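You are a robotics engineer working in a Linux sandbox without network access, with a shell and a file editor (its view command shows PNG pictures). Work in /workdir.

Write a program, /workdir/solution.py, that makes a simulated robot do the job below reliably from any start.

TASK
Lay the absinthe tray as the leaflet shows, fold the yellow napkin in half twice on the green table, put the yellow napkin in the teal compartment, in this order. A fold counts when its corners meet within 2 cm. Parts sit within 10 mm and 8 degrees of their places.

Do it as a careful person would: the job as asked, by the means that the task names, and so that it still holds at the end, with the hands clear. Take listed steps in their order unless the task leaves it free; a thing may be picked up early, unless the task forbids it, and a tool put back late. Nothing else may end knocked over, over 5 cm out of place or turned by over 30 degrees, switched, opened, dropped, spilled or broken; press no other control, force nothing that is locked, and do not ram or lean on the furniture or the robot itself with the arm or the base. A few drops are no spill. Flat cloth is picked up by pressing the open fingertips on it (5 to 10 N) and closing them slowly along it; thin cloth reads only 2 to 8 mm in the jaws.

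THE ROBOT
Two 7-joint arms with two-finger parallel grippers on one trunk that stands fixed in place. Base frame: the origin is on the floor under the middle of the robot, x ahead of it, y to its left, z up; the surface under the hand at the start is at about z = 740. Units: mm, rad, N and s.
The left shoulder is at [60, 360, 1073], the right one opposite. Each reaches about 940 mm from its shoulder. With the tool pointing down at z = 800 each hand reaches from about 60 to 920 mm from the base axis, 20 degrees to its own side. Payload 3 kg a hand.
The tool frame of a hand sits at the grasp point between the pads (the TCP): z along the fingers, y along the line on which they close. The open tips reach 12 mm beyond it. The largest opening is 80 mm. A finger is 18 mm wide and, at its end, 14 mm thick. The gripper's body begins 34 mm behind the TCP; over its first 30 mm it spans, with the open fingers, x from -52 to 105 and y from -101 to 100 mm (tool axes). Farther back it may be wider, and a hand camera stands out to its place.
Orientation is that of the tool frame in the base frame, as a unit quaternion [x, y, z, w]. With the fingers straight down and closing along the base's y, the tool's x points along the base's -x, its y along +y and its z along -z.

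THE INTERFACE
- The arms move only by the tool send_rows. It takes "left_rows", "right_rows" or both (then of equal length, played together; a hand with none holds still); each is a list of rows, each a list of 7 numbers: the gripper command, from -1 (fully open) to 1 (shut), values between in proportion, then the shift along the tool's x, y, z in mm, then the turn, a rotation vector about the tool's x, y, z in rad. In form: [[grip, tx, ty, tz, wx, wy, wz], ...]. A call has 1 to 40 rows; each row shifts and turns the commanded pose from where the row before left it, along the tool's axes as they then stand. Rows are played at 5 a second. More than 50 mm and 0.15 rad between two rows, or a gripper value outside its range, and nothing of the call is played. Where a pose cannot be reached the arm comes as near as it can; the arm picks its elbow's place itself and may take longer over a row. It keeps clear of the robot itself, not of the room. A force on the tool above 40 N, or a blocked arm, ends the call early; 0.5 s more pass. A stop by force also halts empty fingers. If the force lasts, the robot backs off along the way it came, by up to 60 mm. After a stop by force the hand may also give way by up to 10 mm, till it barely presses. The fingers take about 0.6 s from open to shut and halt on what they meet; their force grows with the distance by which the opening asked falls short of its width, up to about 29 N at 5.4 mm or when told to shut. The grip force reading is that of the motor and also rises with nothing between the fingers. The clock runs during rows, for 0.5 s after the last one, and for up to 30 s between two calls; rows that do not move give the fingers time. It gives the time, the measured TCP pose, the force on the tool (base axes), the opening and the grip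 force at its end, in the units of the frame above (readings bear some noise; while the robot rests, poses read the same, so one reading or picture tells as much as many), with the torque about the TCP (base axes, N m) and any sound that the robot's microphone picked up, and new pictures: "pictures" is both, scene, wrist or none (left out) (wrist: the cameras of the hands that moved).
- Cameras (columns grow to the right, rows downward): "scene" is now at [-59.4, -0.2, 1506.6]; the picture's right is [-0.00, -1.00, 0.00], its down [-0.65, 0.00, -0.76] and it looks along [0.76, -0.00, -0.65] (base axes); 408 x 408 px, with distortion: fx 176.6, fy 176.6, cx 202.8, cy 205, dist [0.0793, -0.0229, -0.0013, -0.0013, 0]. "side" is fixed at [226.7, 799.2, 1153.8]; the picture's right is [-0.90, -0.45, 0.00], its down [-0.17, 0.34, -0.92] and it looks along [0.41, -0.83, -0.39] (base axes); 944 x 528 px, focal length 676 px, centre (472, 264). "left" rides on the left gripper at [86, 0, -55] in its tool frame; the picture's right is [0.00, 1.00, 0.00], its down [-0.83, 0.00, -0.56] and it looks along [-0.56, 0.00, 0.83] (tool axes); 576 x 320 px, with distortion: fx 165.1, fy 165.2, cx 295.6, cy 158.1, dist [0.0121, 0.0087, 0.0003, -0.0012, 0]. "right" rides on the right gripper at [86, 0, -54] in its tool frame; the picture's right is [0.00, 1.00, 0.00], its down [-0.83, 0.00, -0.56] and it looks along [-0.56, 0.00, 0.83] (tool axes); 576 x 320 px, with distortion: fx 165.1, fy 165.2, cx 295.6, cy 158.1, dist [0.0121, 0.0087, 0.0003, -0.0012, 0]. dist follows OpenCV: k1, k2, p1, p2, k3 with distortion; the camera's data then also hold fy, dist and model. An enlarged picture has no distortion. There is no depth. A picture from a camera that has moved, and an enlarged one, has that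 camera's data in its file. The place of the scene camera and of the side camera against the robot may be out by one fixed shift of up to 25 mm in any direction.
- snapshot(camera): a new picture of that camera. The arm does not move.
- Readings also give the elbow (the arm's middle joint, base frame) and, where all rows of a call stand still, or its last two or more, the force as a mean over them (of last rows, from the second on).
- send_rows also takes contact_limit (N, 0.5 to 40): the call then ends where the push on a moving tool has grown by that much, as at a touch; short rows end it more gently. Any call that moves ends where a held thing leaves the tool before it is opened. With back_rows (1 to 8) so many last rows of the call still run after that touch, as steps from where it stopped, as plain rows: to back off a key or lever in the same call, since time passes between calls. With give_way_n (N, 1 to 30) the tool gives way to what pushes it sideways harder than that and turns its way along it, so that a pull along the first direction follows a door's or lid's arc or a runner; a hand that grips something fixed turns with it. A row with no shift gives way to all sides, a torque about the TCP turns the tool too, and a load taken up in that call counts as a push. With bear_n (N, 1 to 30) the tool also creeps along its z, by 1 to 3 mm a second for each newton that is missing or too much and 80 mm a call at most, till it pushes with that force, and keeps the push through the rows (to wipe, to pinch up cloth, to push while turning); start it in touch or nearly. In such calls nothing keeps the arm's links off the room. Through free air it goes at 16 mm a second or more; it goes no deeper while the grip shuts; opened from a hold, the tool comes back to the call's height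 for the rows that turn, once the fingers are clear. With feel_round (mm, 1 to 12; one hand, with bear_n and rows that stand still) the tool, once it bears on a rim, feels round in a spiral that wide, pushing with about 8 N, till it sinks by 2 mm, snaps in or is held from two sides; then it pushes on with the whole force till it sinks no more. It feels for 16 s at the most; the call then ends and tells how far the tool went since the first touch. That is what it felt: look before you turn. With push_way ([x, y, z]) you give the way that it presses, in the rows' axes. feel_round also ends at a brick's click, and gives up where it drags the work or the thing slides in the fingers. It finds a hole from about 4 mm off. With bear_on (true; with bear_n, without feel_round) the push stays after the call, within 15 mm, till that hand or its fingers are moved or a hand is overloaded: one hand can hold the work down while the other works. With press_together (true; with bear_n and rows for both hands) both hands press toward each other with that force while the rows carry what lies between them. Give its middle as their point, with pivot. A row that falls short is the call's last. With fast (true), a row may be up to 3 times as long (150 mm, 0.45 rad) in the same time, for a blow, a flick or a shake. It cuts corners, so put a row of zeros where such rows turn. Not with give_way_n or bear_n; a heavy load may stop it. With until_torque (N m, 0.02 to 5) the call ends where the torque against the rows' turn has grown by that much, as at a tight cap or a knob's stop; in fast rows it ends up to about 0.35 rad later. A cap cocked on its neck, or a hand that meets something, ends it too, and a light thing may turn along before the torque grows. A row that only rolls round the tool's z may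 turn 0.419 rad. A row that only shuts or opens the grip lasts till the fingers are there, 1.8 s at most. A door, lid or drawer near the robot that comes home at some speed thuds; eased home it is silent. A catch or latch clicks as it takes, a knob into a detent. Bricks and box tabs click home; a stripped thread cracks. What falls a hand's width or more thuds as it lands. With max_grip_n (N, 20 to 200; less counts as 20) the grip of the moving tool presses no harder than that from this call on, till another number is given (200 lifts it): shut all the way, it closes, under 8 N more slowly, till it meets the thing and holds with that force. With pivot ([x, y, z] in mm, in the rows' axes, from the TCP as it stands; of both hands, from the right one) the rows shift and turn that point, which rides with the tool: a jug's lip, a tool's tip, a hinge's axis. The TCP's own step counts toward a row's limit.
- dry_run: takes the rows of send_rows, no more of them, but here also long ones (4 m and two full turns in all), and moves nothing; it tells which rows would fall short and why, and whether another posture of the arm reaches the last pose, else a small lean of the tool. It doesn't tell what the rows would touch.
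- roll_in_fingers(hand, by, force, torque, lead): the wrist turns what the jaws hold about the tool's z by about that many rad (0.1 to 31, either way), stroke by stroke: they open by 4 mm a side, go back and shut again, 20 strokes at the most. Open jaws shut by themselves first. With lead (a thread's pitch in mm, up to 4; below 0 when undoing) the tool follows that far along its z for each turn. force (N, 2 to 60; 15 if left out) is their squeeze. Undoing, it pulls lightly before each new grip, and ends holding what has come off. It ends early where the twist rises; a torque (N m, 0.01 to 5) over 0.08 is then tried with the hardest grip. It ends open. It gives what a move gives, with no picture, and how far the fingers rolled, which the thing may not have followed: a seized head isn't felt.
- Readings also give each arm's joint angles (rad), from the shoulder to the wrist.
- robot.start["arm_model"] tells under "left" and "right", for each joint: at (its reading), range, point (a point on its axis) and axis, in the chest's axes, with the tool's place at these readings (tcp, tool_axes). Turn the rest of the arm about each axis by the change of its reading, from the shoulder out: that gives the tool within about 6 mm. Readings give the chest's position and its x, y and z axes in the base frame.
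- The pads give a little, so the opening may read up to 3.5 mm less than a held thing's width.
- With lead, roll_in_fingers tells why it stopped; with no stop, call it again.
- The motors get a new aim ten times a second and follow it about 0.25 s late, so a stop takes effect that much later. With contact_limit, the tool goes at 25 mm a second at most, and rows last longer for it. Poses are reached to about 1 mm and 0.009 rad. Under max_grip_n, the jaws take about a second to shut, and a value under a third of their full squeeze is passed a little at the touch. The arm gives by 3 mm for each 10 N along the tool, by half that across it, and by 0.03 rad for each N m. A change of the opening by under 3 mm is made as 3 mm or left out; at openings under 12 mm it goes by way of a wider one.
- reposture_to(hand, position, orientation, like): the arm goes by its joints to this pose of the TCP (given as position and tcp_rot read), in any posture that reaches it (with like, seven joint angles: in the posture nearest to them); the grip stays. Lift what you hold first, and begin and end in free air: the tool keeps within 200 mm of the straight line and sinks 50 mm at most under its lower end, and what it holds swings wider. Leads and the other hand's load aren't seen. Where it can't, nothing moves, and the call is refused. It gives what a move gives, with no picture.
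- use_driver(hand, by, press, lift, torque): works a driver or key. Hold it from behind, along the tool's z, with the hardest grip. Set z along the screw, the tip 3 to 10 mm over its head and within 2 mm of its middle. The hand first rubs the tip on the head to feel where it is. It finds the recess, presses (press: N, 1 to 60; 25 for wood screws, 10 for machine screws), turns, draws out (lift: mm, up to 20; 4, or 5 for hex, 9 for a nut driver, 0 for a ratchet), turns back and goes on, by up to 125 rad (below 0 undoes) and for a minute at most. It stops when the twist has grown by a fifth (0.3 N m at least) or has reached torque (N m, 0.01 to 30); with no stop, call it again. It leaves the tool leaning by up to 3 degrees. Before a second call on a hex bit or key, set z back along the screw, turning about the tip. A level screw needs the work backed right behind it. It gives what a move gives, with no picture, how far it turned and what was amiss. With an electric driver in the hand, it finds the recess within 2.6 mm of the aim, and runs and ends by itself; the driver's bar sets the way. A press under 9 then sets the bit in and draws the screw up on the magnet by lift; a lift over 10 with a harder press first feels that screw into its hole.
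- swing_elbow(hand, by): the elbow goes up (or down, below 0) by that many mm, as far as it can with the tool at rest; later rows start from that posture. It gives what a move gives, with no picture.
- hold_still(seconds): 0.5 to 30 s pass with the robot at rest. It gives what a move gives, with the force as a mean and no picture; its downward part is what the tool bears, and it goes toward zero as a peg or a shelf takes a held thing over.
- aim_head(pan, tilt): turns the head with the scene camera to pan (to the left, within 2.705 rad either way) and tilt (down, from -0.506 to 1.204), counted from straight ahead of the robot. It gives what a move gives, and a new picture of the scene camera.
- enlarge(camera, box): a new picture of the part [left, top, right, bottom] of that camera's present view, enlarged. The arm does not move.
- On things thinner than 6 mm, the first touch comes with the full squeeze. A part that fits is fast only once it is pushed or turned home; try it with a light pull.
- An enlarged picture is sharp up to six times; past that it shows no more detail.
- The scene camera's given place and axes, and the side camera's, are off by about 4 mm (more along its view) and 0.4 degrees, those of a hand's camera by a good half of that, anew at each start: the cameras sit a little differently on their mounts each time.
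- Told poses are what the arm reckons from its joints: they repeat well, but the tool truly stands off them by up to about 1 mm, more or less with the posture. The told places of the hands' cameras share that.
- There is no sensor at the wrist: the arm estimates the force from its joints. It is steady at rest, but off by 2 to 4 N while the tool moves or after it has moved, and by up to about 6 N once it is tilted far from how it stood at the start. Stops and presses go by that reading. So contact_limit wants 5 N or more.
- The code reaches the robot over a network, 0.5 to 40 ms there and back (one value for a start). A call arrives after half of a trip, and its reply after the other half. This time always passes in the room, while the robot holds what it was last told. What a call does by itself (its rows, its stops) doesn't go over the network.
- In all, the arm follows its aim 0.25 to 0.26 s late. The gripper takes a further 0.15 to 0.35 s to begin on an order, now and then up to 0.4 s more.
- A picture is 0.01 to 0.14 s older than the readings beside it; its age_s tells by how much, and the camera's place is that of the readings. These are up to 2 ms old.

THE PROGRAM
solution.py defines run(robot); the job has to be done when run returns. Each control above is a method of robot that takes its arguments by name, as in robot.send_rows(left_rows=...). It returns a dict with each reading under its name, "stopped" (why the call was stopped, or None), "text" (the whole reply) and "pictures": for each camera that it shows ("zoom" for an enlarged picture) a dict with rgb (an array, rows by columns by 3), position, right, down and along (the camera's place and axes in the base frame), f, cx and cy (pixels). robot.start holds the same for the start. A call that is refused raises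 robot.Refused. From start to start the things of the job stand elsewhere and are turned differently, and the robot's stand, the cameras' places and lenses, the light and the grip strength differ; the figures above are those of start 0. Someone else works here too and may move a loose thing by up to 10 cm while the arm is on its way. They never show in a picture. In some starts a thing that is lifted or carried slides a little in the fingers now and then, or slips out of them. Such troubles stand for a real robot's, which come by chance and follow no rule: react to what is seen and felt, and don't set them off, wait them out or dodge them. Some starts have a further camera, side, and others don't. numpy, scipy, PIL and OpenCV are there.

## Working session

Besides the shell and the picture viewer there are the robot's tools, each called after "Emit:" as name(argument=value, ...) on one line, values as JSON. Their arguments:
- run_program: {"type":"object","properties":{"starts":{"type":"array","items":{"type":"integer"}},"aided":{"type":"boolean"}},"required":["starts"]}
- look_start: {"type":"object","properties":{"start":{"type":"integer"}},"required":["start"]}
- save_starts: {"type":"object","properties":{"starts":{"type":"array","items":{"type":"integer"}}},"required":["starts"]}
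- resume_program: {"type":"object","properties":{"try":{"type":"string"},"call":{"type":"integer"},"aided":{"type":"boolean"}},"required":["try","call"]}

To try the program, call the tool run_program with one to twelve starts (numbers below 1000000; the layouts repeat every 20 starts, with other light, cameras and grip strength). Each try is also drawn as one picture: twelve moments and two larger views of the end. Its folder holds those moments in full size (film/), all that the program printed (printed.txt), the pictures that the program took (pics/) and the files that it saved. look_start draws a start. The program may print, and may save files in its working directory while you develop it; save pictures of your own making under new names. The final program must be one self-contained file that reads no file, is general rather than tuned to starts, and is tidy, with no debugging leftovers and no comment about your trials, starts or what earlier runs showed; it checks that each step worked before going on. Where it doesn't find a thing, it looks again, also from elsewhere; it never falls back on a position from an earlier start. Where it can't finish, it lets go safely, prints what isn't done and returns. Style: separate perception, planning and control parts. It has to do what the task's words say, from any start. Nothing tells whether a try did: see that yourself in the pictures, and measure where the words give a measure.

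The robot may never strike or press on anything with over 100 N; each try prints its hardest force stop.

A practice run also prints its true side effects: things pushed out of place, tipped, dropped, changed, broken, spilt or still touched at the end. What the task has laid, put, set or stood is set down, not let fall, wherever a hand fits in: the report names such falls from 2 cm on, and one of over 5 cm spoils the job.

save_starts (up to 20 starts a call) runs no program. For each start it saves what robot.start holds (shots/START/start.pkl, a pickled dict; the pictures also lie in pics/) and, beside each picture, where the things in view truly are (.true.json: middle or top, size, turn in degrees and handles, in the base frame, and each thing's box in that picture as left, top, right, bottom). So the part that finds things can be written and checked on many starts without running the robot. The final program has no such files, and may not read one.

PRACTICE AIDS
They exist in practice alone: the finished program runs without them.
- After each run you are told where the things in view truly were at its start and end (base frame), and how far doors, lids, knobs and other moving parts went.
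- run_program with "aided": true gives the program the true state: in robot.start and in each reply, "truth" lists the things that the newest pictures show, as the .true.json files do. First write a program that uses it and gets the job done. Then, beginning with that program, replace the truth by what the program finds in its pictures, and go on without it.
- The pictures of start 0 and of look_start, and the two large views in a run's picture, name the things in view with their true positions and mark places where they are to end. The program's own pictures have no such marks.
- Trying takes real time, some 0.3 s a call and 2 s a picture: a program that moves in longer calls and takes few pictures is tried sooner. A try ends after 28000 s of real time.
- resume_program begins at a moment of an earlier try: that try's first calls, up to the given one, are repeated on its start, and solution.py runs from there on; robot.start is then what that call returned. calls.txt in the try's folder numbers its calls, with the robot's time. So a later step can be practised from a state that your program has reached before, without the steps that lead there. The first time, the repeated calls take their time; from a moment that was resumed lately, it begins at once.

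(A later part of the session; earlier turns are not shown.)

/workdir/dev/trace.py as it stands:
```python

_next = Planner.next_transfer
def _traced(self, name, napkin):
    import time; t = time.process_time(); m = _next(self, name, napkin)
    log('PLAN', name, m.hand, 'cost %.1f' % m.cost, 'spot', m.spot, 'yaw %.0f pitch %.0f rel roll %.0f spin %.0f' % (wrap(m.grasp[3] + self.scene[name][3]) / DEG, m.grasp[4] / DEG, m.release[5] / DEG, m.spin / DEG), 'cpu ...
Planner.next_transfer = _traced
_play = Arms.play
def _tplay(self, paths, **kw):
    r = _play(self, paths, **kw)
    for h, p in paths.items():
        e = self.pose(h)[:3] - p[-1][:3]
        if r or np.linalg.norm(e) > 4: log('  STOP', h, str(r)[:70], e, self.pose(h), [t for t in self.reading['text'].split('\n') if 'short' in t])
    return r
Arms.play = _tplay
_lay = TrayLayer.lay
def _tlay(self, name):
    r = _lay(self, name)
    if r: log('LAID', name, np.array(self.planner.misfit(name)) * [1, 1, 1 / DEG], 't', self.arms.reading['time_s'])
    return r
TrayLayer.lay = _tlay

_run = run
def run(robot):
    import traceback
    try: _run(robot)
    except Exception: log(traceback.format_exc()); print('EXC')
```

```bash
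cd /workdir; ls; ls src dev; wc -l src/* dev/aided_eyes.py dev/trace.py; cat dev/b_aided.sh
```

```text
dev
pics
runs
shots
solution.py
src
start0
dev:
aided_eyes.py
b_aided.sh
e1.py
e10.py
e11.py
e12.py
e13.py
e14.py
e15.py
e16.py
e17.py
e18.py
e19.py
e2.py
e20.py
e21.py
e22.py
e23.py
e24.py
e25.py
e26.py
e27.py
e28.py
e29.py
e3.py
e30.py
e31.py
e32.py
e33.py
e34.py
e35.py
e36.py
e37.py
e38.py
e4.py
e5.py
e6.py
e7.py
e8.py
e9.py
f2.py
h1.py
hand.py
lib.py
logs.py
mont.py
off.py
p1.py
plan_test.py
run.sh
stat.py
strip.py
tr.py
trace.py

src:
0_head.py
1_geometry.py
3_planning.py
3b_cloth_planning.py
4_control.py
5_task.py
6_cloth.py
   58 src/0_head.py
   98 src/1_geometry.py
  252 src/3_planning.py
  129 src/3b_cloth_planning.py
   84 src/4_control.py
  165 src/5_task.py
  186 src/6_cloth.py
  102 dev/aided_eyes.py
   26 dev/trace.py
 1100 total
#!/bin/bash
cd /workdir; cat src/0_head.py src/1_geometry.py dev/aided_eyes.py src/3_planning.py src/3b_cloth_planning.py src/4_control.py src/5_task.py src/6_cloth.py dev/trace.py "$@" > solution.py
```

```bash
cd /workdir; cat src/0_head* src/1_geometry* src/3_planning*
```

```text
"""Lay the absinthe tray, fold the napkin twice and put it in the teal compartment.

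Units are mm and rad. A pose is [x, y, z, yaw, pitch, roll] of a tool in the base frame, with
all angles zero for fingers down and the camera toward the robot. A frame is [x, y, z, yaw] of
an upright thing, taken at the middle of its foot.
"""
import itertools
import math
from collections import namedtuple

import cv2
import numpy as np
from scipy import ndimage, optimize
from scipy.spatial.transform import Rotation

# ======================================================================== the things

HANDS = ('left', 'right')
SIDE = {'left': 1, 'right': -1}
OTHER = {'left': 'right', 'right': 'left'}
UP = np.array([0.0, 0.0, 1.0])
DEG = math.pi / 180

TABLE = 740.0
PARTS = ('carafe', 'saucer', 'glass', 'spoon', 'cube')  # in the leaflet's order
HEIGHT = {'carafe': 108, 'saucer': 18, 'glass': 127, 'spoon': 4, 'cube': 16, 'rest': 18}
SYMMETRY = {'carafe': 24, 'saucer': 24, 'glass': 24, 'spoon': 1, 'cube': 4}

# In the tray's frame y points to the end with the rings; in the spoon's, x points to its tip.
SMALL_RING = (60.0, 105.5, 6.0)
LARGE_RING = (-41.5, 105.5, 6.0)
COMPARTMENT = (0.0, -66.0, 6.0)
SAUCER_FLOOR = 5.0
BLADE_MIDDLE = 24.6
BLADE_TOP = 2.0

# Upright prisms that enclose each thing: x, y, half length, half width, rounding, top.
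SOLIDS = {
    'table': [(350, 0, 350, 2000, 0, 0)],
    'carafe': [(0, 0, 0, 0, 27, 80), (0, 0, 0, 0, 17, 108)],
    'saucer': [(0, 0, 0, 0, 55, 18)],
    'glass': [(0, 0, 0, 0, 37, 127)],
    'spoon': [(-42, 0, 33, 5, 1, 4), (33, 0, 27, 4, 16, 4)],
    'cube': [(0, 0, 8, 8, 0, 16)],
    'rest': [(0, 0, 120, 25, 0, 18)],
    'tray': [(0, 0, 107, 172, 0, 6), (104.5, 0, 3, 172, 0, 22), (-104.5, 0, 3, 172, 0, 22),
             (0, 169.5, 107, 3, 0, 22), (0, -169.5, 107, 3, 0, 22), (0, 38, 107, 4, 0, 22)],
    'leaflet': [(100 + s / 2, 0, 100 - s / 2, 212, 0, 1.75 * (s + 25)) for s in range(0, 150, 25)],
}


class Trouble(Exception):
    """A step went wrong in a way that another look and another try may mend."""


class Unfinished(Exception):
    """A step could not be done."""


# ======================================================================== geometry

def unit(vector):
    return np.asarray(vector, float) / np.linalg.norm(vector)


def heading(angle):
    return np.array([math.cos(angle), math.sin(angle), 0.0])


def bearing(vector):
    return math.atan2(vector[1], vector[0])


def wrap(angle, period=2 * math.pi):
    return (angle + period / 2) % period - period / 2


def distance(a, b):
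    """Distance as seen from above."""
    return math.hypot(a[0] - b[0], a[1] - b[1])


def pose_at(point, yaw=0.0, pitch=0.0, roll=0.0):
    return np.array([*point[:3], yaw, pitch, roll], float)


def shifted(pose, by):
    moved = np.array(pose, float)
    moved[..., :3] += by
    return moved


def placed(frame, local):
    """Points, frames or poses given in a thing's frame, in the base frame."""
    local = np.asarray(local, float)
    cos, sin = math.cos(frame[3]), math.sin(frame[3])
    world = local.copy()
    world[..., 0] = cos * local[..., 0] - sin * local[..., 1]
    world[..., 1] = sin * local[..., 0] + cos * local[..., 1]
    world[..., :4] += np.asarray(frame)[:min(4, local.shape[-1])]
    return world


def seen_from(frame, world):
    """The inverse of placed."""
    local = np.array(world, float)
    local[..., :3] -= frame[:3]
    return placed((0, 0, 0, -frame[3]), local)


def tool_axes(poses):
    """Rotation matrices of poses. Pitch leans the hand to its camera, roll to its +y side."""
    angles = np.asarray(poses)[..., 3:6]
    turns = Rotation.from_euler('ZYX', angles.reshape(-1, 3) * [1, -1, 1] + [0, math.pi, 0])
    return turns.as_matrix().reshape(angles.shape[:-1] + (3, 3))


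def shoulder(hand):
    return np.array([60.0, 360.0 * SIDE[hand], 1073.0])


def wrist_twist(hand, poses):
    """How far the last joint stands from the middle of its range."""
    arm = poses[..., :3] - shoulder(hand)
    return poses[..., 3] - np.arctan2(arm[..., 1], arm[..., 0]) + SIDE[hand] * math.pi / 4


def wound(hand, poses):
    """The same poses, with whole turns added so that the yaw lies in the wrist's range."""
    poses = np.array(poses, float)
    twist = wrist_twist(hand, poses)
    poses[..., 3] += wrap(twist) - twist
    return poses


def divided(poses, counts):
    """The points of a broken line after its first, with each leg cut into so many steps."""
    return np.concatenate([np.linspace(a, b, n + 1)[1:]
                           for a, b, n in zip(poses, poses[1:], counts)])


def step_counts(poses, step, turn):
    legs = np.diff(poses, axis=0)
    need = np.maximum(np.linalg.norm(legs[:, :3], axis=1) / step,
                      np.abs(legs[:, 3:6]).sum(axis=1) / turn)
    return np.maximum(1, np.ceil(need)).astype(int)


def ring(radius, z, count):
    angles = np.linspace(0, 2 * math.pi, count, endpoint=False)
    return np.stack([radius * np.cos(angles), radius * np.sin(angles), np.full(count, z)], axis=1)


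def lattice(*ranges):
    return np.array(list(itertools.product(*ranges)), float)


# ======================================================================== planning

Grip = namedtuple('Grip', 'opening release narrowest widest')
Transfer = namedtuple('Transfer', 'cost name hand grasp release spin spot')

GRIPS = {
    'carafe': Grip(60, 56, 20, 34),
    'saucer': Grip(30, 20, 1.5, 12),
    'glass': Grip(80, 80, 60, 76),
    'spoon': Grip(30, 24, 5, 15),
    'cube': Grip(36, 26, 11, 21),
}
IMPOSSIBLE = 1000.0

HAND_BODY = np.concatenate([
    lattice((-28, 0, 28), np.linspace(-102, 102, 13), (-34,)),
    lattice((-30, 30), np.linspace(-102, 102, 9), (-70, -115)),
    lattice((0,), (-102, 106), (-70, -120)),
    lattice((74, 109), (-14, 14), (-48, -80)),
    lattice((55,), (0,), (-75,)),
    lattice((-37, 37), (-88,), (-150,)),
    ring(46, -145, 8), ring(50, -180, 8)])
WRIST_RADIUS = 70


def finger_points(opening):
    half = opening / 2
    side = np.concatenate([lattice((-9, 9), (half, half + 14), (12,)),
                           lattice((-9, 9), (half + 15,), (-6,)),
                           lattice((-10, 10), (half + 26,), (-28,))])
    return np.concatenate([side, side * [1, -1, 1]])


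def outline_points(name):
    """Points round the foot of a part's prisms, in its own frame."""
    return np.concatenate([
        (lattice((-length, 0, length), (-width, width), (0,))[:, None]
         + ring(rounding, 0, 12) + [x, y, 0]).reshape(-1, 3).round(1)
        for x, y, length, width, rounding, _ in SOLIDS[name]])


def wrist_centres(hand, poses):
    along = tool_axes(poses)[..., 2]
    hub = poses[..., :3] - 207 * along
    inward = shoulder(hand) - hub
    inward -= along * np.sum(inward * along, axis=-1, keepdims=True)
    return hub + 88 * inward / np.linalg.norm(inward, axis=-1, keepdims=True)


def penalty(room, least, ample):
    """Nothing with ample room, growing as the room shrinks, prohibitive below the least."""
    return 4 * (np.maximum(0, ample - room) / (ample - least)) ** 2 + IMPOSSIBLE * (room < least)


def strain(hand, poses):
    """The cost of poses near the limits of the arm."""
    stretch = np.linalg.norm(wrist_centres(hand, poses) - shoulder(hand), axis=-1)
    twist = np.abs(wrist_twist(hand, poses))
    return (penalty(719 - stretch, 4, 30) + penalty(stretch, 150, 260)
            + penalty(164 * DEG - twist, 8 * DEG, 40 * DEG) + 0.1 * twist)


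def within_reach(hand, pose):
    """The pose, leaned toward the shoulder no more than the arm needs."""
    away = bearing(pose[:3] - shoulder(hand)) - pose[3]
    for lean in np.arange(0, 36, 4) * DEG:
        leaned = wound(hand, pose + lean * np.array([0, 0, 0, 0, math.cos(away), -math.sin(away)]))
        if np.linalg.norm(wrist_centres(hand, leaned) - shoulder(hand)) < 705:
            break
    return leaned


def pinch_pose(point, depth, yaw=0.0, pitch=0.0, roll=0.0):
    """The pose whose pads hold the point so far beyond the TCP."""
    pose = pose_at(point, yaw, pitch, roll)
    return shifted(pose, -depth * tool_axes(pose)[:, 2])


def grasps(name, on_rest, to_table):
    """The ways to hold a part: pose to take it, pose to let it go (in its frame), and cost."""
    if name == 'saucer':
        # Held by its sloping wall it hangs askew, so the hand leans out to level it.
        for side, pitch, roll in itertools.product((1, -1), (0, -12, 12), (36, 29, 22)):
            take = pinch_pose((0, 48 * side, 10), 12, 0, pitch * DEG, 22 * DEG * side)
            sin, cos, askew = math.sin(roll * DEG), math.cos(roll * DEG), (51 - roll) * DEG
            height = 52.9 * cos - 28.2 * sin + 37 * math.sin(askew) + 9 * math.cos(askew)
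            leave = pose_at((take[0], 54 * side, height), 0, pitch * DEG, roll * DEG * side)
            yield take, leave, abs(pitch) / 4 + (36 - roll) / 4
        return
    point, depth, tip_gap = {'carafe': ((0, 0, 92), 0, 0), 'glass': ((0, 0, 118), 0, 0),
                             'spoon': ((-40, 0, 2), 7.5, 1), 'cube': ((0, 0, 10), 5, 3)}[name]
    for yaw in (math.pi, 0) if name == 'spoon' else (0,):
        for pitch in np.array([0, 10, -10, 20, -20, 28, -28]) * DEG:
            deep = pinch_pose(point, depth, yaw, pitch)
            lowest = tip_gap + 12 * math.cos(pitch) + 9 * abs(math.sin(pitch))
            shallow = shifted(deep, UP * max(0, lowest - deep[2]))
            take, leave = deep if on_rest else shallow, shallow if to_table or not on_rest else deep
            yield take, leave, (pitch / (14 * DEG)) ** 2 + (name == 'spoon' and yaw == 0)


def spins(count):
    return np.arange(count) * 2 * math.pi / count


def spun(frame, spin):
    return np.asarray(frame) + [0, 0, 0, spin]


class Planner:
    """Chooses grasps and routes among the things of the scene, a dict of frames by name."""

    def __init__(self, scene):
        self.scene = scene

    def goal(self, name):
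        """Where a part belongs, on the part under it as that stands now."""
        scene, yaw = self.scene, self.scene['tray'][3]
        if name in ('carafe', 'saucer'):
            return placed(scene['tray'], (*(SMALL_RING if name == 'carafe' else LARGE_RING), 0))
        if name == 'glass':
            return np.array([*scene['saucer'][:3] + UP * SAUCER_FLOOR, yaw])
        rim = [*scene['glass'][:3] + UP * HEIGHT['glass'], yaw]
        return placed(rim, (-BLADE_MIDDLE, 0, 0, 0) if name == 'spoon' else (0, 0, BLADE_TOP, 0))

    def misfit(self, name):
        """How far a part is from its goal: in place, in height and in turn."""
        frame, goal = self.scene[name], self.goal(name)
        turn = wrap(frame[3] - goal[3], 2 * math.pi / SYMMETRY[name])
        return distance(frame, goal), abs(frame[2] - goal[2]), abs(turn) * (SYMMETRY[name] < 24)

    def prisms(self, points, skip):
        """For each prism near the points: their distances beside it and over its top."""
        low, high = points[..., :2].reshape(-1, 2).min(0), points[..., :2].reshape(-1, 2).max(0)
        for name, frame in self.scene.items():
            outside = np.linalg.norm(np.clip(frame[:2], low, high) - frame[:2])
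            if name in skip or (outside > 400 and name != 'table'):
                continue
            local = seen_from(frame, points)
            for x, y, length, width, rounding, top in SOLIDS[name]:
                dx, dy = np.abs(local[..., 0] - x) - length, np.abs(local[..., 1] - y) - width
                beside = (np.hypot(np.maximum(dx, 0), np.maximum(dy, 0))
                          + np.minimum(np.maximum(dx, dy), 0) - rounding)
                yield beside, local[..., 2] - top

    def gaps(self, points, skip=()):
        """For each prism near the points: their distances from it."""
        for beside, over in self.prisms(points, skip):
            yield (np.hypot(np.maximum(beside, 0), np.maximum(over, 0))
                   + np.minimum(np.maximum(beside, over), 0))

    @staticmethod
    def hand_points(hand, poses, tool_points):
        """The wrist, then the given points of the tool, at each of the poses."""
        points = poses[:, None, :3] + np.einsum('kij,nj->kni', tool_axes(poses), tool_points)
        return np.concatenate([wrist_centres(hand, poses)[:, None], points], axis=1)

    def crowding(self, hand, poses, opening, skip=()):
        """The cost of poses that bring the hand close to things."""
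        points = self.hand_points(hand, poses, np.concatenate([HAND_BODY, finger_points(opening)]))
        cost, body = np.zeros(len(poses)), len(HAND_BODY) + 1
        for gap in self.gaps(points, skip):
            gap[:, 0] -= WRIST_RADIUS
            cost += penalty(gap[:, :body].min(axis=1), 3, 28)
            cost += penalty(gap[:, body:].min(axis=1), -1, 7)
        return cost

    def best_spin(self, hand, frame, local, turns, opening, skip):
        """The cheapest of the turns about a thing's axis for a pose in its frame."""
        poses = wound(hand, [placed(spun(frame, turn), local) for turn in turns])
        cost = np.maximum(strain(hand, poses), strain(hand, shifted(poses, UP * 60)))
        if cost.min() < IMPOSSIBLE:
            cost += self.crowding(hand, poses, opening, skip)
        return cost.min(), turns[cost.argmin()]

    def transfer(self, name, spot=None):
        """The best way for one hand to bring a part to its goal, or to a spot on the table."""
        frame, grip = self.scene[name], GRIPS[name]
        target = self.goal(name) if spot is None else spot
        own_turns = spins(SYMMETRY[name])
        on_rest = name == 'spoon' and frame[2] > TABLE + 10
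        ways, options = grasps(name, on_rest, spot is not None), []
        for hand, (take, leave, cost) in itertools.product(HANDS, ways):
            taking, turn = self.best_spin(hand, frame, take, own_turns, grip.opening,
                                          (name, 'rest') if on_rest else (name,))
            if taking < IMPOSSIBLE:
                leaving, spin = self.best_spin(hand, target, leave, own_turns, grip.release, (name,))
                options.append(Transfer(cost + taking + leaving, name, hand,
                                        placed((0, 0, 0, turn), take), leave, spin, spot))
        return min(options, key=lambda option: option.cost, default=None)

    def free_spots(self, name, napkin):
        """Clear spots that both arms reach, the most promising first."""
        front, frame, goal = self.scene['table'][0], self.scene[name], self.goal(name)
        size = np.linalg.norm(outline_points(name), axis=1).max()
        spots = lattice(np.arange(front + size + 35, 760, 30), np.arange(-300, 301, 30), (TABLE,))
        cost = sum(np.linalg.norm(spots[:, :2] - end[:2], axis=1) for end in (frame, goal)) / 150
        for hand in HANDS:
            cost += penalty(830 - np.linalg.norm(spots[:, :2] - shoulder(hand)[:2], axis=1), 0, 90)
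        for beside, over in self.prisms(spots, (name, 'table')):
            cost += penalty(beside - size, 8, 40 if over[0] > -30 else 110)
        inside = np.array([cv2.pointPolygonTest(napkin[:, :2].astype('f4'), tuple(spot[:2]), True)
                           for spot in spots])
        cost += 1.5 * (inside > 0) + 4 * (np.abs(inside) < size + 12)
        spots[:, 2] += inside > 0
        return [spots[i] for i in np.argsort(cost)[:4] if cost[i] < IMPOSSIBLE]

    def next_transfer(self, name, napkin):
        """Straight to the goal if one hand does that with ease, else to where the other takes over."""
        direct = self.transfer(name)
        best = (direct.cost, direct) if direct else (IMPOSSIBLE, None)
        if best[0] < 12:
            return direct
        turns = spins(8) if name == 'spoon' else [self.scene['tray'][3]]
        for point, turn in itertools.product(self.free_spots(name, napkin), turns):
            spot = np.array([*point, turn])
            first = self.transfer(name, spot)
            if first and first.cost + 6 < best[0]:
                second = Planner({**self.scene, name: spot}).transfer(name)
                if second and first.cost + second.cost + 6 < best[0]:
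                    best = first.cost + second.cost + 6, first
        if best[0] >= IMPOSSIBLE:
            raise Trouble(f'no way to bring the {name} to its place')
        return best[1]

    def route(self, hand, start, goal, opening, load=(), skip=()):
        """Poses from start to goal that keep the hand and its load (tool points) off all things."""
        tool = np.concatenate([HAND_BODY, finger_points(opening), np.reshape(load, (-1, 3))])
        middle, best = (start + goal) / 2, (math.inf, None)
        detours = [np.zeros(3), *ring(90, 0, 6), *ring(190, 0, 8)]
        for detour, share in itertools.product(detours, (0.5, 0.1, 0.9)):
            via = shifted(middle, detour)
            via[3:] = start[3:] + share * (goal[3:] - start[3:])
            corners = np.array([start, via, goal])
            path = np.vstack([start, divided(corners, step_counts(corners, 30, 0.14))])
            rise = np.zeros(len(path))
            for beside, over in self.prisms(self.hand_points(hand, path, tool), skip):
                beside[:, 0] -= WRIST_RADIUS
                over[:, 0] -= WRIST_RADIUS
                rise = np.maximum(rise, np.where(beside < 24, 16 - over, 0).max(axis=1))
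            height = path[:, 2] + ndimage.maximum_filter1d(rise, 3)
            path[:, 2] = np.minimum(np.maximum.accumulate(height),
                                    np.maximum.accumulate(height[::-1])[::-1])
            climb = path[:, 2].max() - max(start[2], goal[2])
            effort = strain(hand, path).max() - strain(hand, np.array([start, goal])).max()
            cost = len(path) * 0.3 + climb / (12 if len(load) else 40) + max(0, effort)
            if cost < best[0]:
                best = cost, np.vstack([path, goal])
            if climb < 15 and effort < 1:
                break
        return best[1]
```

```bash
cd /workdir; cat src/3b* src/4_control* src/5_task*
```

```text
def pair_paths(frames, holds):
    """Both hands ride as one body: the paths of poses in its frame along a list of frames."""
    paths = {}
    for hand, hold in holds.items():
        path = np.array([placed(frame, hold) for frame in frames])
        path[:, 3] += wound(hand, path[0])[3] - path[0, 3]
        paths[hand] = list(path)
    return paths


class ClothPlanner:
    """Where the hands go for each fold, and for taking the folded napkin to the tray.

    A fold is made by pinching the crease at both ends, lifting it till both halves hang, and
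    laying them down again. The two creases lie at 45 degrees to the table's front edge, so
    that the loose corners end up pointing to that edge, where they can be taken together.
    """

    FIRST_WAY, SECOND_WAY = -45 * DEG, 45 * DEG
    FIRST_LAYING = [(-180, 0, 172, 0), (-180, 0, 140, 0), (-120, 0, 97, 0), (0, 0, 6, 0)]
    SECOND_LAYING = [(-210, -30, 185, 0), (-210, -30, 140, 0), (-200, -30, 130, 0),
                     (-105, -15, 55, 0), (-45, -6, 8, 0), (0, 0, 8, 0)]
    TRAY_LAYING = [(-185, 0, 230), (-185, 0, 190), (-140, 0, 150), (-50, 0, 60), (0, 0, 8)]
    HANGING = np.array([(x * width, y, z) for z, width in ((60, 70), (100, 108), (150, 60), (205, 0))
                        for x in (-1, 0, 1) for y in (-20, 20)], float)

    def __init__(self, planner):
        self.planner, self.scene = planner, planner.scene

    def hand_cost(self, paths, opening):
        return sum((strain(hand, np.array(path))
                    + self.planner.crowding(hand, np.array(path), opening, ('table',))).max()
                   for hand, path in paths.items())

    def cloth_cost(self, points, skip=('table',)):
        return sum(8 * (max(0, 35 - gap.min()) / 35) ** 2 for gap in self.planner.gaps(points, skip))

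    def side_pinches(self, corners):
        """The frame of the first crease and the hands on its ends; None if one has no room."""
        near_left, near_right, far_right, far_left = corners
        way = bearing(far_left - near_left + far_right - near_right)
        frame = np.array([*corners.mean(axis=0)[:2], TABLE + 13, way])
        holds = {}
        for hand, middle in zip(HANDS, ((near_left + far_left) / 2, (near_right + far_right) / 2)):
            x, y, _ = seen_from(frame, middle)
            options = [pinch_pose((x, y - 20 * SIDE[hand], -12), 12, -SIDE[hand] * math.pi / 2, lean)
                       for lean in (0, -10 * DEG, -20 * DEG)]
            costs = [self.hand_cost(pair_paths([frame], {hand: pose}), 60) - pose[4] * 12
                     for pose in options]
            holds[hand] = options[np.argmin(costs)] if min(costs) < IMPOSSIBLE else None
        return frame, holds

    @staticmethod
    def crease_pinches(strip):
        """The hands across a strip, whose frame lies mid on its open edges, x to the crease."""
        return {'left': wound('left', placed(strip, (3, -1, 0, 0, 15 * DEG, 0))),
                'right': wound('right', placed(strip, (128, -1, 0, math.pi, 15 * DEG, 0)))}

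    def lane(self, x, z, way, cost_of):
        """The frame in which a laying ends, at the best distance from the things on either side."""
        ends = [np.array([self.scene['table'][0] + x, y, z, way]) for y in range(-200, 201, 20)]
        costs = [cost_of(end) + abs(end[1] + 25) / 100 for end in ends]
        if min(costs) >= IMPOSSIBLE:
            raise Unfinished('there is no room to fold the napkin')
        return ends[np.argmin(costs)]

    def first_laying(self, holds):
        def cost_of(end):
            strip = placed(end, (-130, 0, 2, 0))
            pinches = {hand: [pose] for hand, pose in self.crease_pinches(strip).items()}
            return (self.hand_cost(pair_paths(placed(end, self.FIRST_LAYING), holds), 30)
                    + self.hand_cost(pinches, 60)
                    + self.cloth_cost(placed(end, lattice(range(-200, 26, 25), (-155, 155), (-8,)))))
        return placed(self.lane(204, TABLE + 13, self.FIRST_WAY, cost_of), self.FIRST_LAYING)

    def second_laying(self, holds):
        def cost_of(end):
            closed = placed(end, (0, -80, 0))
            pushes = [pose_at(closed - [x, 0, 0]) for x in (0, 90)]
            clamp = pose_at((self.scene['table'][0], closed[1], TABLE + 15), math.pi / 2, 0, 0.4)
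            return (self.hand_cost(pair_paths(placed(end, self.SECOND_LAYING), holds), 30)
                    + self.hand_cost({'right': [*pushes, clamp]}, 44)
                    + self.cloth_cost(placed(end, lattice(range(-225, 1, 25), (-115, 85), (-10,)))))
        return placed(self.lane(198, TABLE + 15.5, self.SECOND_WAY, cost_of), self.SECOND_LAYING)

    def edge_clamp(self, tip, lean):
        """Paths that bring one finger under the corners that overhang the table, and shut on them."""
        front, wide = self.scene['table'][0], 80
        overhang, deep = front - tip[0], min(28, wide * math.sin(lean) - 9)
        out = max(8, overhang + 2 - deep * math.tan(lean))

        def lower_tip(before, z, opening):
            pose = pinch_pose((front - before, tip[1], TABLE + z), 12, math.pi / 2, 0, lean)
            return np.append(shifted(pose, -tool_axes(pose)[:, 1] * max(opening, 4) / 2), opening)

        under = lower_tip(max(out, overhang + 10), -deep, wide)
        above = shifted(under, (30, 0, 160))
        above[5] /= 2
        closing = [lower_tip(out, -deep, wide), lower_tip(max(6, out - 8), -0.35 * deep, wide),
                   lower_tip(8, 1, wide - 10), lower_tip(6, 6, 16), lower_tip(6, 6, 0)]
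        return [above, shifted(under, UP * 50), under], closing

    @staticmethod
    def peeling(clamp):
        """From the clamp up and over the table, till the napkin hangs."""
        return [shifted([*clamp[:5], clamp[5] * lean], by) for by, lean in (
            ((3, 0, 30), 1), ((40, 0, 110), 0.55), ((110, 0, 200), 0.15), ((150, 0, 250), 0))]

    def tray_laying(self):
        """The right hand's path along the best diagonal of the compartment, and that diagonal."""
        tray, options = self.scene['tray'], []
        for way, flip in itertools.product(tray[3] + spins(4) + math.pi / 4, (1, -1)):
            end = np.array([*placed(tray, COMPARTMENT) + 52 * heading(way) + UP * 14, way])
            path = np.array([within_reach('right', placed(end, (*point, flip * math.pi / 2, 0, 0)))
                             for point in self.TRAY_LAYING])
            path[:, 3] = np.unwrap(path[:, 3])
            dense = divided(path, step_counts(path, 30, 1))
            cloth = self.planner.hand_points('right', path[:2] * [1, 1, 1, 1, 0, 0], self.HANGING)
            lying = placed(end, lattice((-52,), (-106, 106), (20, 60)))
            cost = (self.hand_cost({'right': [path[0], *dense, shifted(path[-1], 25 * heading(way) + UP * 60)]}, 36)
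                    + 3 * self.cloth_cost(np.vstack([*cloth[:, 1:], lying]), ('table', 'tray'))
                    + 5 * np.abs(path[:, 4:]).max() + 0.5 * (flip > 0))
            options.append((cost, list(path), way))
        cost, path, way = min(options, key=lambda option: option[0])
        if cost >= IMPOSSIBLE:
            raise Trouble('no way to lay the napkin in the compartment')
        return path, heading(way)


# ======================================================================== control

class Arms:
    """Turns paths into rows. A path is a list of poses, each with or without a jaw opening."""

    def __init__(self, robot):
        self.robot = robot
        self.reading = robot.start
        self.asked = {hand: self.opening(hand) for hand in HANDS}

    def pose(self, hand):
        turn = Rotation.from_quat(self.reading[hand + '_tcp_rot']) * Rotation.from_euler('y', math.pi)
        angles = turn.as_euler('ZYX') * [1, -1, -1]
        return wound(hand, [*self.reading[hand + '_position'], *angles])

    def opening(self, hand):
        return self.reading[hand + '_opening']

    def play(self, paths, step=45, turn=0.14, jaw_step=80, rest=0, **options):
        """Plays the paths of one or both hands in step; returns why they were stopped, or None."""
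        lines = {}
        for hand, path in paths.items():
            line = [np.append(self.pose(hand), self.asked[hand])]
            for pose in path:
                line.append(np.append(pose, line[-1][6])[:7])
            lines[hand] = np.array(line)
        counts = np.max([np.maximum(step_counts(line, step, turn),
                                    np.ceil(np.abs(np.diff(line[:, 6])) / jaw_step).astype(int))
                         for line in lines.values()], axis=0)
        rows = {hand: self.rows(np.vstack([line[0], divided(line, counts), *[line[-1]] * rest]))
                for hand, line in lines.items()}
        for first in range(0, counts.sum() + rest, 40):
            chunk = {hand + '_rows': rows[hand][first:first + 40] for hand in rows}
            self.reading = self.robot.send_rows(**chunk, **options)
            for hand in rows:
                self.asked[hand] = 40 * (1 - chunk[hand + '_rows'][-1][0])
            if self.reading['stopped']:
                return self.reading['stopped']
        return None

    @staticmethod
    def rows(line):
        axes = tool_axes(line)
        shifts = np.einsum('kji,kj->ki', axes[:-1], np.diff(line[:, :3], axis=0))
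        turns = Rotation.from_matrix(np.einsum('kji,kjl->kil', axes[:-1], axes[1:])).as_rotvec()
        return np.column_stack([np.clip(1 - line[1:, 6] / 40, -1, 1), shifts, turns]).tolist()

    def move(self, paths, slack=5, **options):
        """As play, for moves that have to arrive."""
        stopped = self.play(paths, **options)
        if stopped:
            raise Trouble(stopped)
        for hand, path in paths.items():
            if np.linalg.norm(self.pose(hand)[:3] - path[-1][:3]) > slack:
                raise Trouble(f'the {hand} hand fell short')

    def nudge(self, shifts, **options):
        return self.play({hand: [shifted(self.pose(hand), by)] for hand, by in shifts.items()},
                         **options)

    def jaws(self, hands, opening, jaw_step=80, rest=2, **options):
        """Opens or shuts the fingers in place; a first touch may end a call, so it is repeated."""
        for _ in range(3):
            if not self.play({hand: [np.append(self.pose(hand), opening)] for hand in hands},
                             jaw_step=jaw_step, rest=rest, **options):
                break

    def wait(self, hands, rows, **options):
        self.nudge({hand: np.zeros(3) for hand in hands}, rest=rows - 1, **options)

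    def press(self, hand, force, touch):
        """Presses down with a force, which the arm's give of about 2 N per mm tells best."""
        start = self.pose(hand)[2]
        depth = start - touch + 0.8
        self.nudge({hand: -UP * depth}, step=3, rest=2)
        given = depth - (start - self.pose(hand)[2])
        self.nudge({hand: -UP * (force / 2 - given)}, rest=2)

    def can_follow(self, hand, path):
        line = np.array([np.append(self.pose(hand), 80), *path])
        reply = self.robot.dry_run(**{hand + '_rows': self.rows(line)})
        return 'fall short' not in reply['text']


# ======================================================================== the job

def parking(hand):
    return pose_at((380, 540 * SIDE[hand], 1050))


class Worker:
    """What all steps share: the arms, the eyes and what is known of the scene."""

    def __init__(self, robot):
        self.arms = Arms(robot)
        self.eyes = Eyes(robot, self.arms)
        self.scene = self.eyes.scene
        self.planner = Planner(self.scene)

    def travel(self, hand, pose, opening=None, load=(), skip=(), **options):
        """Takes a hand to a pose by a clear route; the jaws change only once it is there."""
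        start = self.arms.pose(hand)
        path = list(self.planner.route(hand, start, wound(hand, pose), self.arms.opening(hand),
                                       load, skip))
        if opening is not None:
            path.append(np.append(path[-1], opening))
        self.arms.move({hand: path}, turn=0.145, rest=1, **options)

    def park(self, *hands):
        for hand in hands:
            if np.linalg.norm(self.arms.pose(hand)[:3] - parking(hand)[:3]) > 20:
                self.travel(hand, parking(hand))

    def withdraw(self):
        """Lifts both empty hands straight out from among the things."""
        for hand in HANDS:
            pose = self.arms.pose(hand)
            if pose[2] < 930:
                self.arms.play({hand: [shifted(pose, UP * 30),
                                       within_reach(hand, shifted(pose, UP * (940 - pose[2])))]},
                               step=25)

    def survey(self, offset=0):
        """Looks over the whole table from above the height of all things on it."""
        arms, views = self.arms, []
        arms.play({hand: [np.append(shifted(arms.pose(hand), UP * (1060 - arms.pose(hand)[2])), 80)]
                   for hand in HANDS})
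        for x in (400, 560, 720):
            stations = {hand: pose_at((x + offset, y + offset, 1060), 0, -19 * DEG)
                        for hand, y in zip(HANDS, (270, -290))}
            arms.play({hand: [pose] for hand, pose in stations.items()}, rest=1)
            views += [self.eyes.overview(hand) for hand in HANDS]
        self.eyes.take_stock(views)

    def persist(self, what, step, tries):
        """Repeats a step until it reports that it is done, looking anew after each trouble."""
        for attempt in range(tries):
            try:
                if step():
                    return
            except Trouble as trouble:
                print(f'{what}: {trouble}; looking again')
                self.withdraw()
                self.survey(offset=(-30, 30, 0)[attempt % 3])
        raise Unfinished(what)


class TrayLayer:
    """Puts the parts on the tray."""

    def __init__(self, worker):
        self.worker, self.arms, self.eyes = worker, worker.arms, worker.eyes
        self.scene, self.planner = worker.scene, worker.planner

    def lay(self, name):
        """One transfer toward the goal; True once the part is seen in its place."""
        move = self.planner.next_transfer(name, self.eyes.napkin)
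        self.worker.park(OTHER[move.hand])
        if not self.approach(move):
            return False
        self.pick(move)
        self.put(move)
        place, height, turn = self.planner.misfit(name)
        return place < 6 and height < 8 and turn < 5 * DEG

    def grasp_pose(self, move):
        return wound(move.hand, placed(self.scene[move.name], move.grasp))

    def approach(self, move):
        """Comes down over the part, looking on the way; False if it has to be planned anew."""
        name, hand, grip = move.name, move.hand, GRIPS[move.name]
        over_top = HEIGHT[name] + 14 - move.grasp[2]
        planned = self.scene[name].copy()
        for height in (110, 25, 25, 25):
            before = self.scene[name].copy()
            hover = shifted(self.grasp_pose(move), UP * (over_top + height))
            if height > 50:
                self.worker.travel(hand, within_reach(hand, hover), grip.opening)
            else:
                self.arms.move({hand: [hover]}, step=30, rest=1)
            now = self.eyes.find(hand, name, 300 if height > 50 else 150)
            if distance(planned, now) > 12 or abs(wrap(now[3] - planned[3])) > 12 * DEG:
                break
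            if height < 50 and distance(before, now) < 3.5:
                return True
        return False

    def pick(self, move):
        name, hand, arms = move.name, move.hand, self.arms
        grasp = self.grasp_pose(move)
        arms.move({hand: [shifted(grasp, UP * (HEIGHT[name] + 22 - move.grasp[2]))]}, step=10)
        arms.play({hand: [grasp]}, step=5, contact_limit=6)
        if arms.pose(hand)[2] > grasp[2] + 4:
            arms.play({hand: [grasp]}, step=3, contact_limit=6)
        if arms.pose(hand)[2] > grasp[2] + 4:
            raise Trouble(f'the fingers met something over the {name}')
        arms.jaws([hand], 0, jaw_step=6)
        self.check_hold(move)

    def check_hold(self, move):
        grip = GRIPS[move.name]
        if not grip.narrowest <= self.arms.opening(move.hand) <= grip.widest:
            raise Trouble(f'the {move.name} is not in the fingers')

    def release_pose(self, move, held):
        target = self.planner.goal(move.name) if move.spot is None else move.spot
        return wound(move.hand, placed(spun(target, move.spin), held))

    def put(self, move):
        name, hand, arms = move.name, move.hand, self.arms
        held, lift = move.release, 70 if name == 'saucer' else 30
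        load = (outline_points(name) - held[:3]) @ tool_axes(held)
        try:
            arms.move({hand: [shifted(arms.pose(hand), UP * lift)]}, step=10)
            self.check_hold(move)
            self.worker.travel(hand, shifted(self.release_pose(move, held), UP * 35), load=load,
                               skip=(name,), step=30)
            self.check_hold(move)
            held = self.eyes.before_setting_down(hand, name, held, move.spot is None)
            release = self.release_pose(move, held)
            arms.move({hand: [shifted(release, UP * 22)]}, step=10)
            self.check_hold(move)
        except Trouble:
            self.set_down_here(hand)
            raise
        self.lower(hand, release)
        self.eyes.dev(hand, name, 'down')
        arms.jaws([hand], GRIPS[name].release, jaw_step=4)
        self.scene[name] = spun(self.planner.goal(name) if move.spot is None else move.spot,
                                move.spin)
        away = shifted(release, -tool_axes(release)[:, 2] * 22 if name == 'saucer' else UP * 22)
        arms.move({hand: [away]}, step=5)
        hover = shifted(away, UP * (HEIGHT[name] + 60 - held[2]))
        arms.play({hand: [np.append(within_reach(hand, hover), 60)]}, step=25, rest=1)
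        self.eyes.find(hand, name, 200)

    def lower(self, hand, pose):
        self.arms.play({hand: [pose]}, step=3, contact_limit=5)
        if self.arms.pose(hand)[2] > pose[2] + 2:
            self.arms.play({hand: [pose]}, step=2, contact_limit=5)

    def set_down_here(self, hand):
        """Lowers whatever the fingers still hold until it rests, and lets it go."""
        if self.arms.opening(hand) > 1.5:
            pose = self.arms.pose(hand)
            self.lower(hand, shifted(pose, UP * (TABLE + 16 - pose[2])))
            self.arms.jaws([hand], min(80, self.arms.opening(hand) + 20), jaw_step=4)
```

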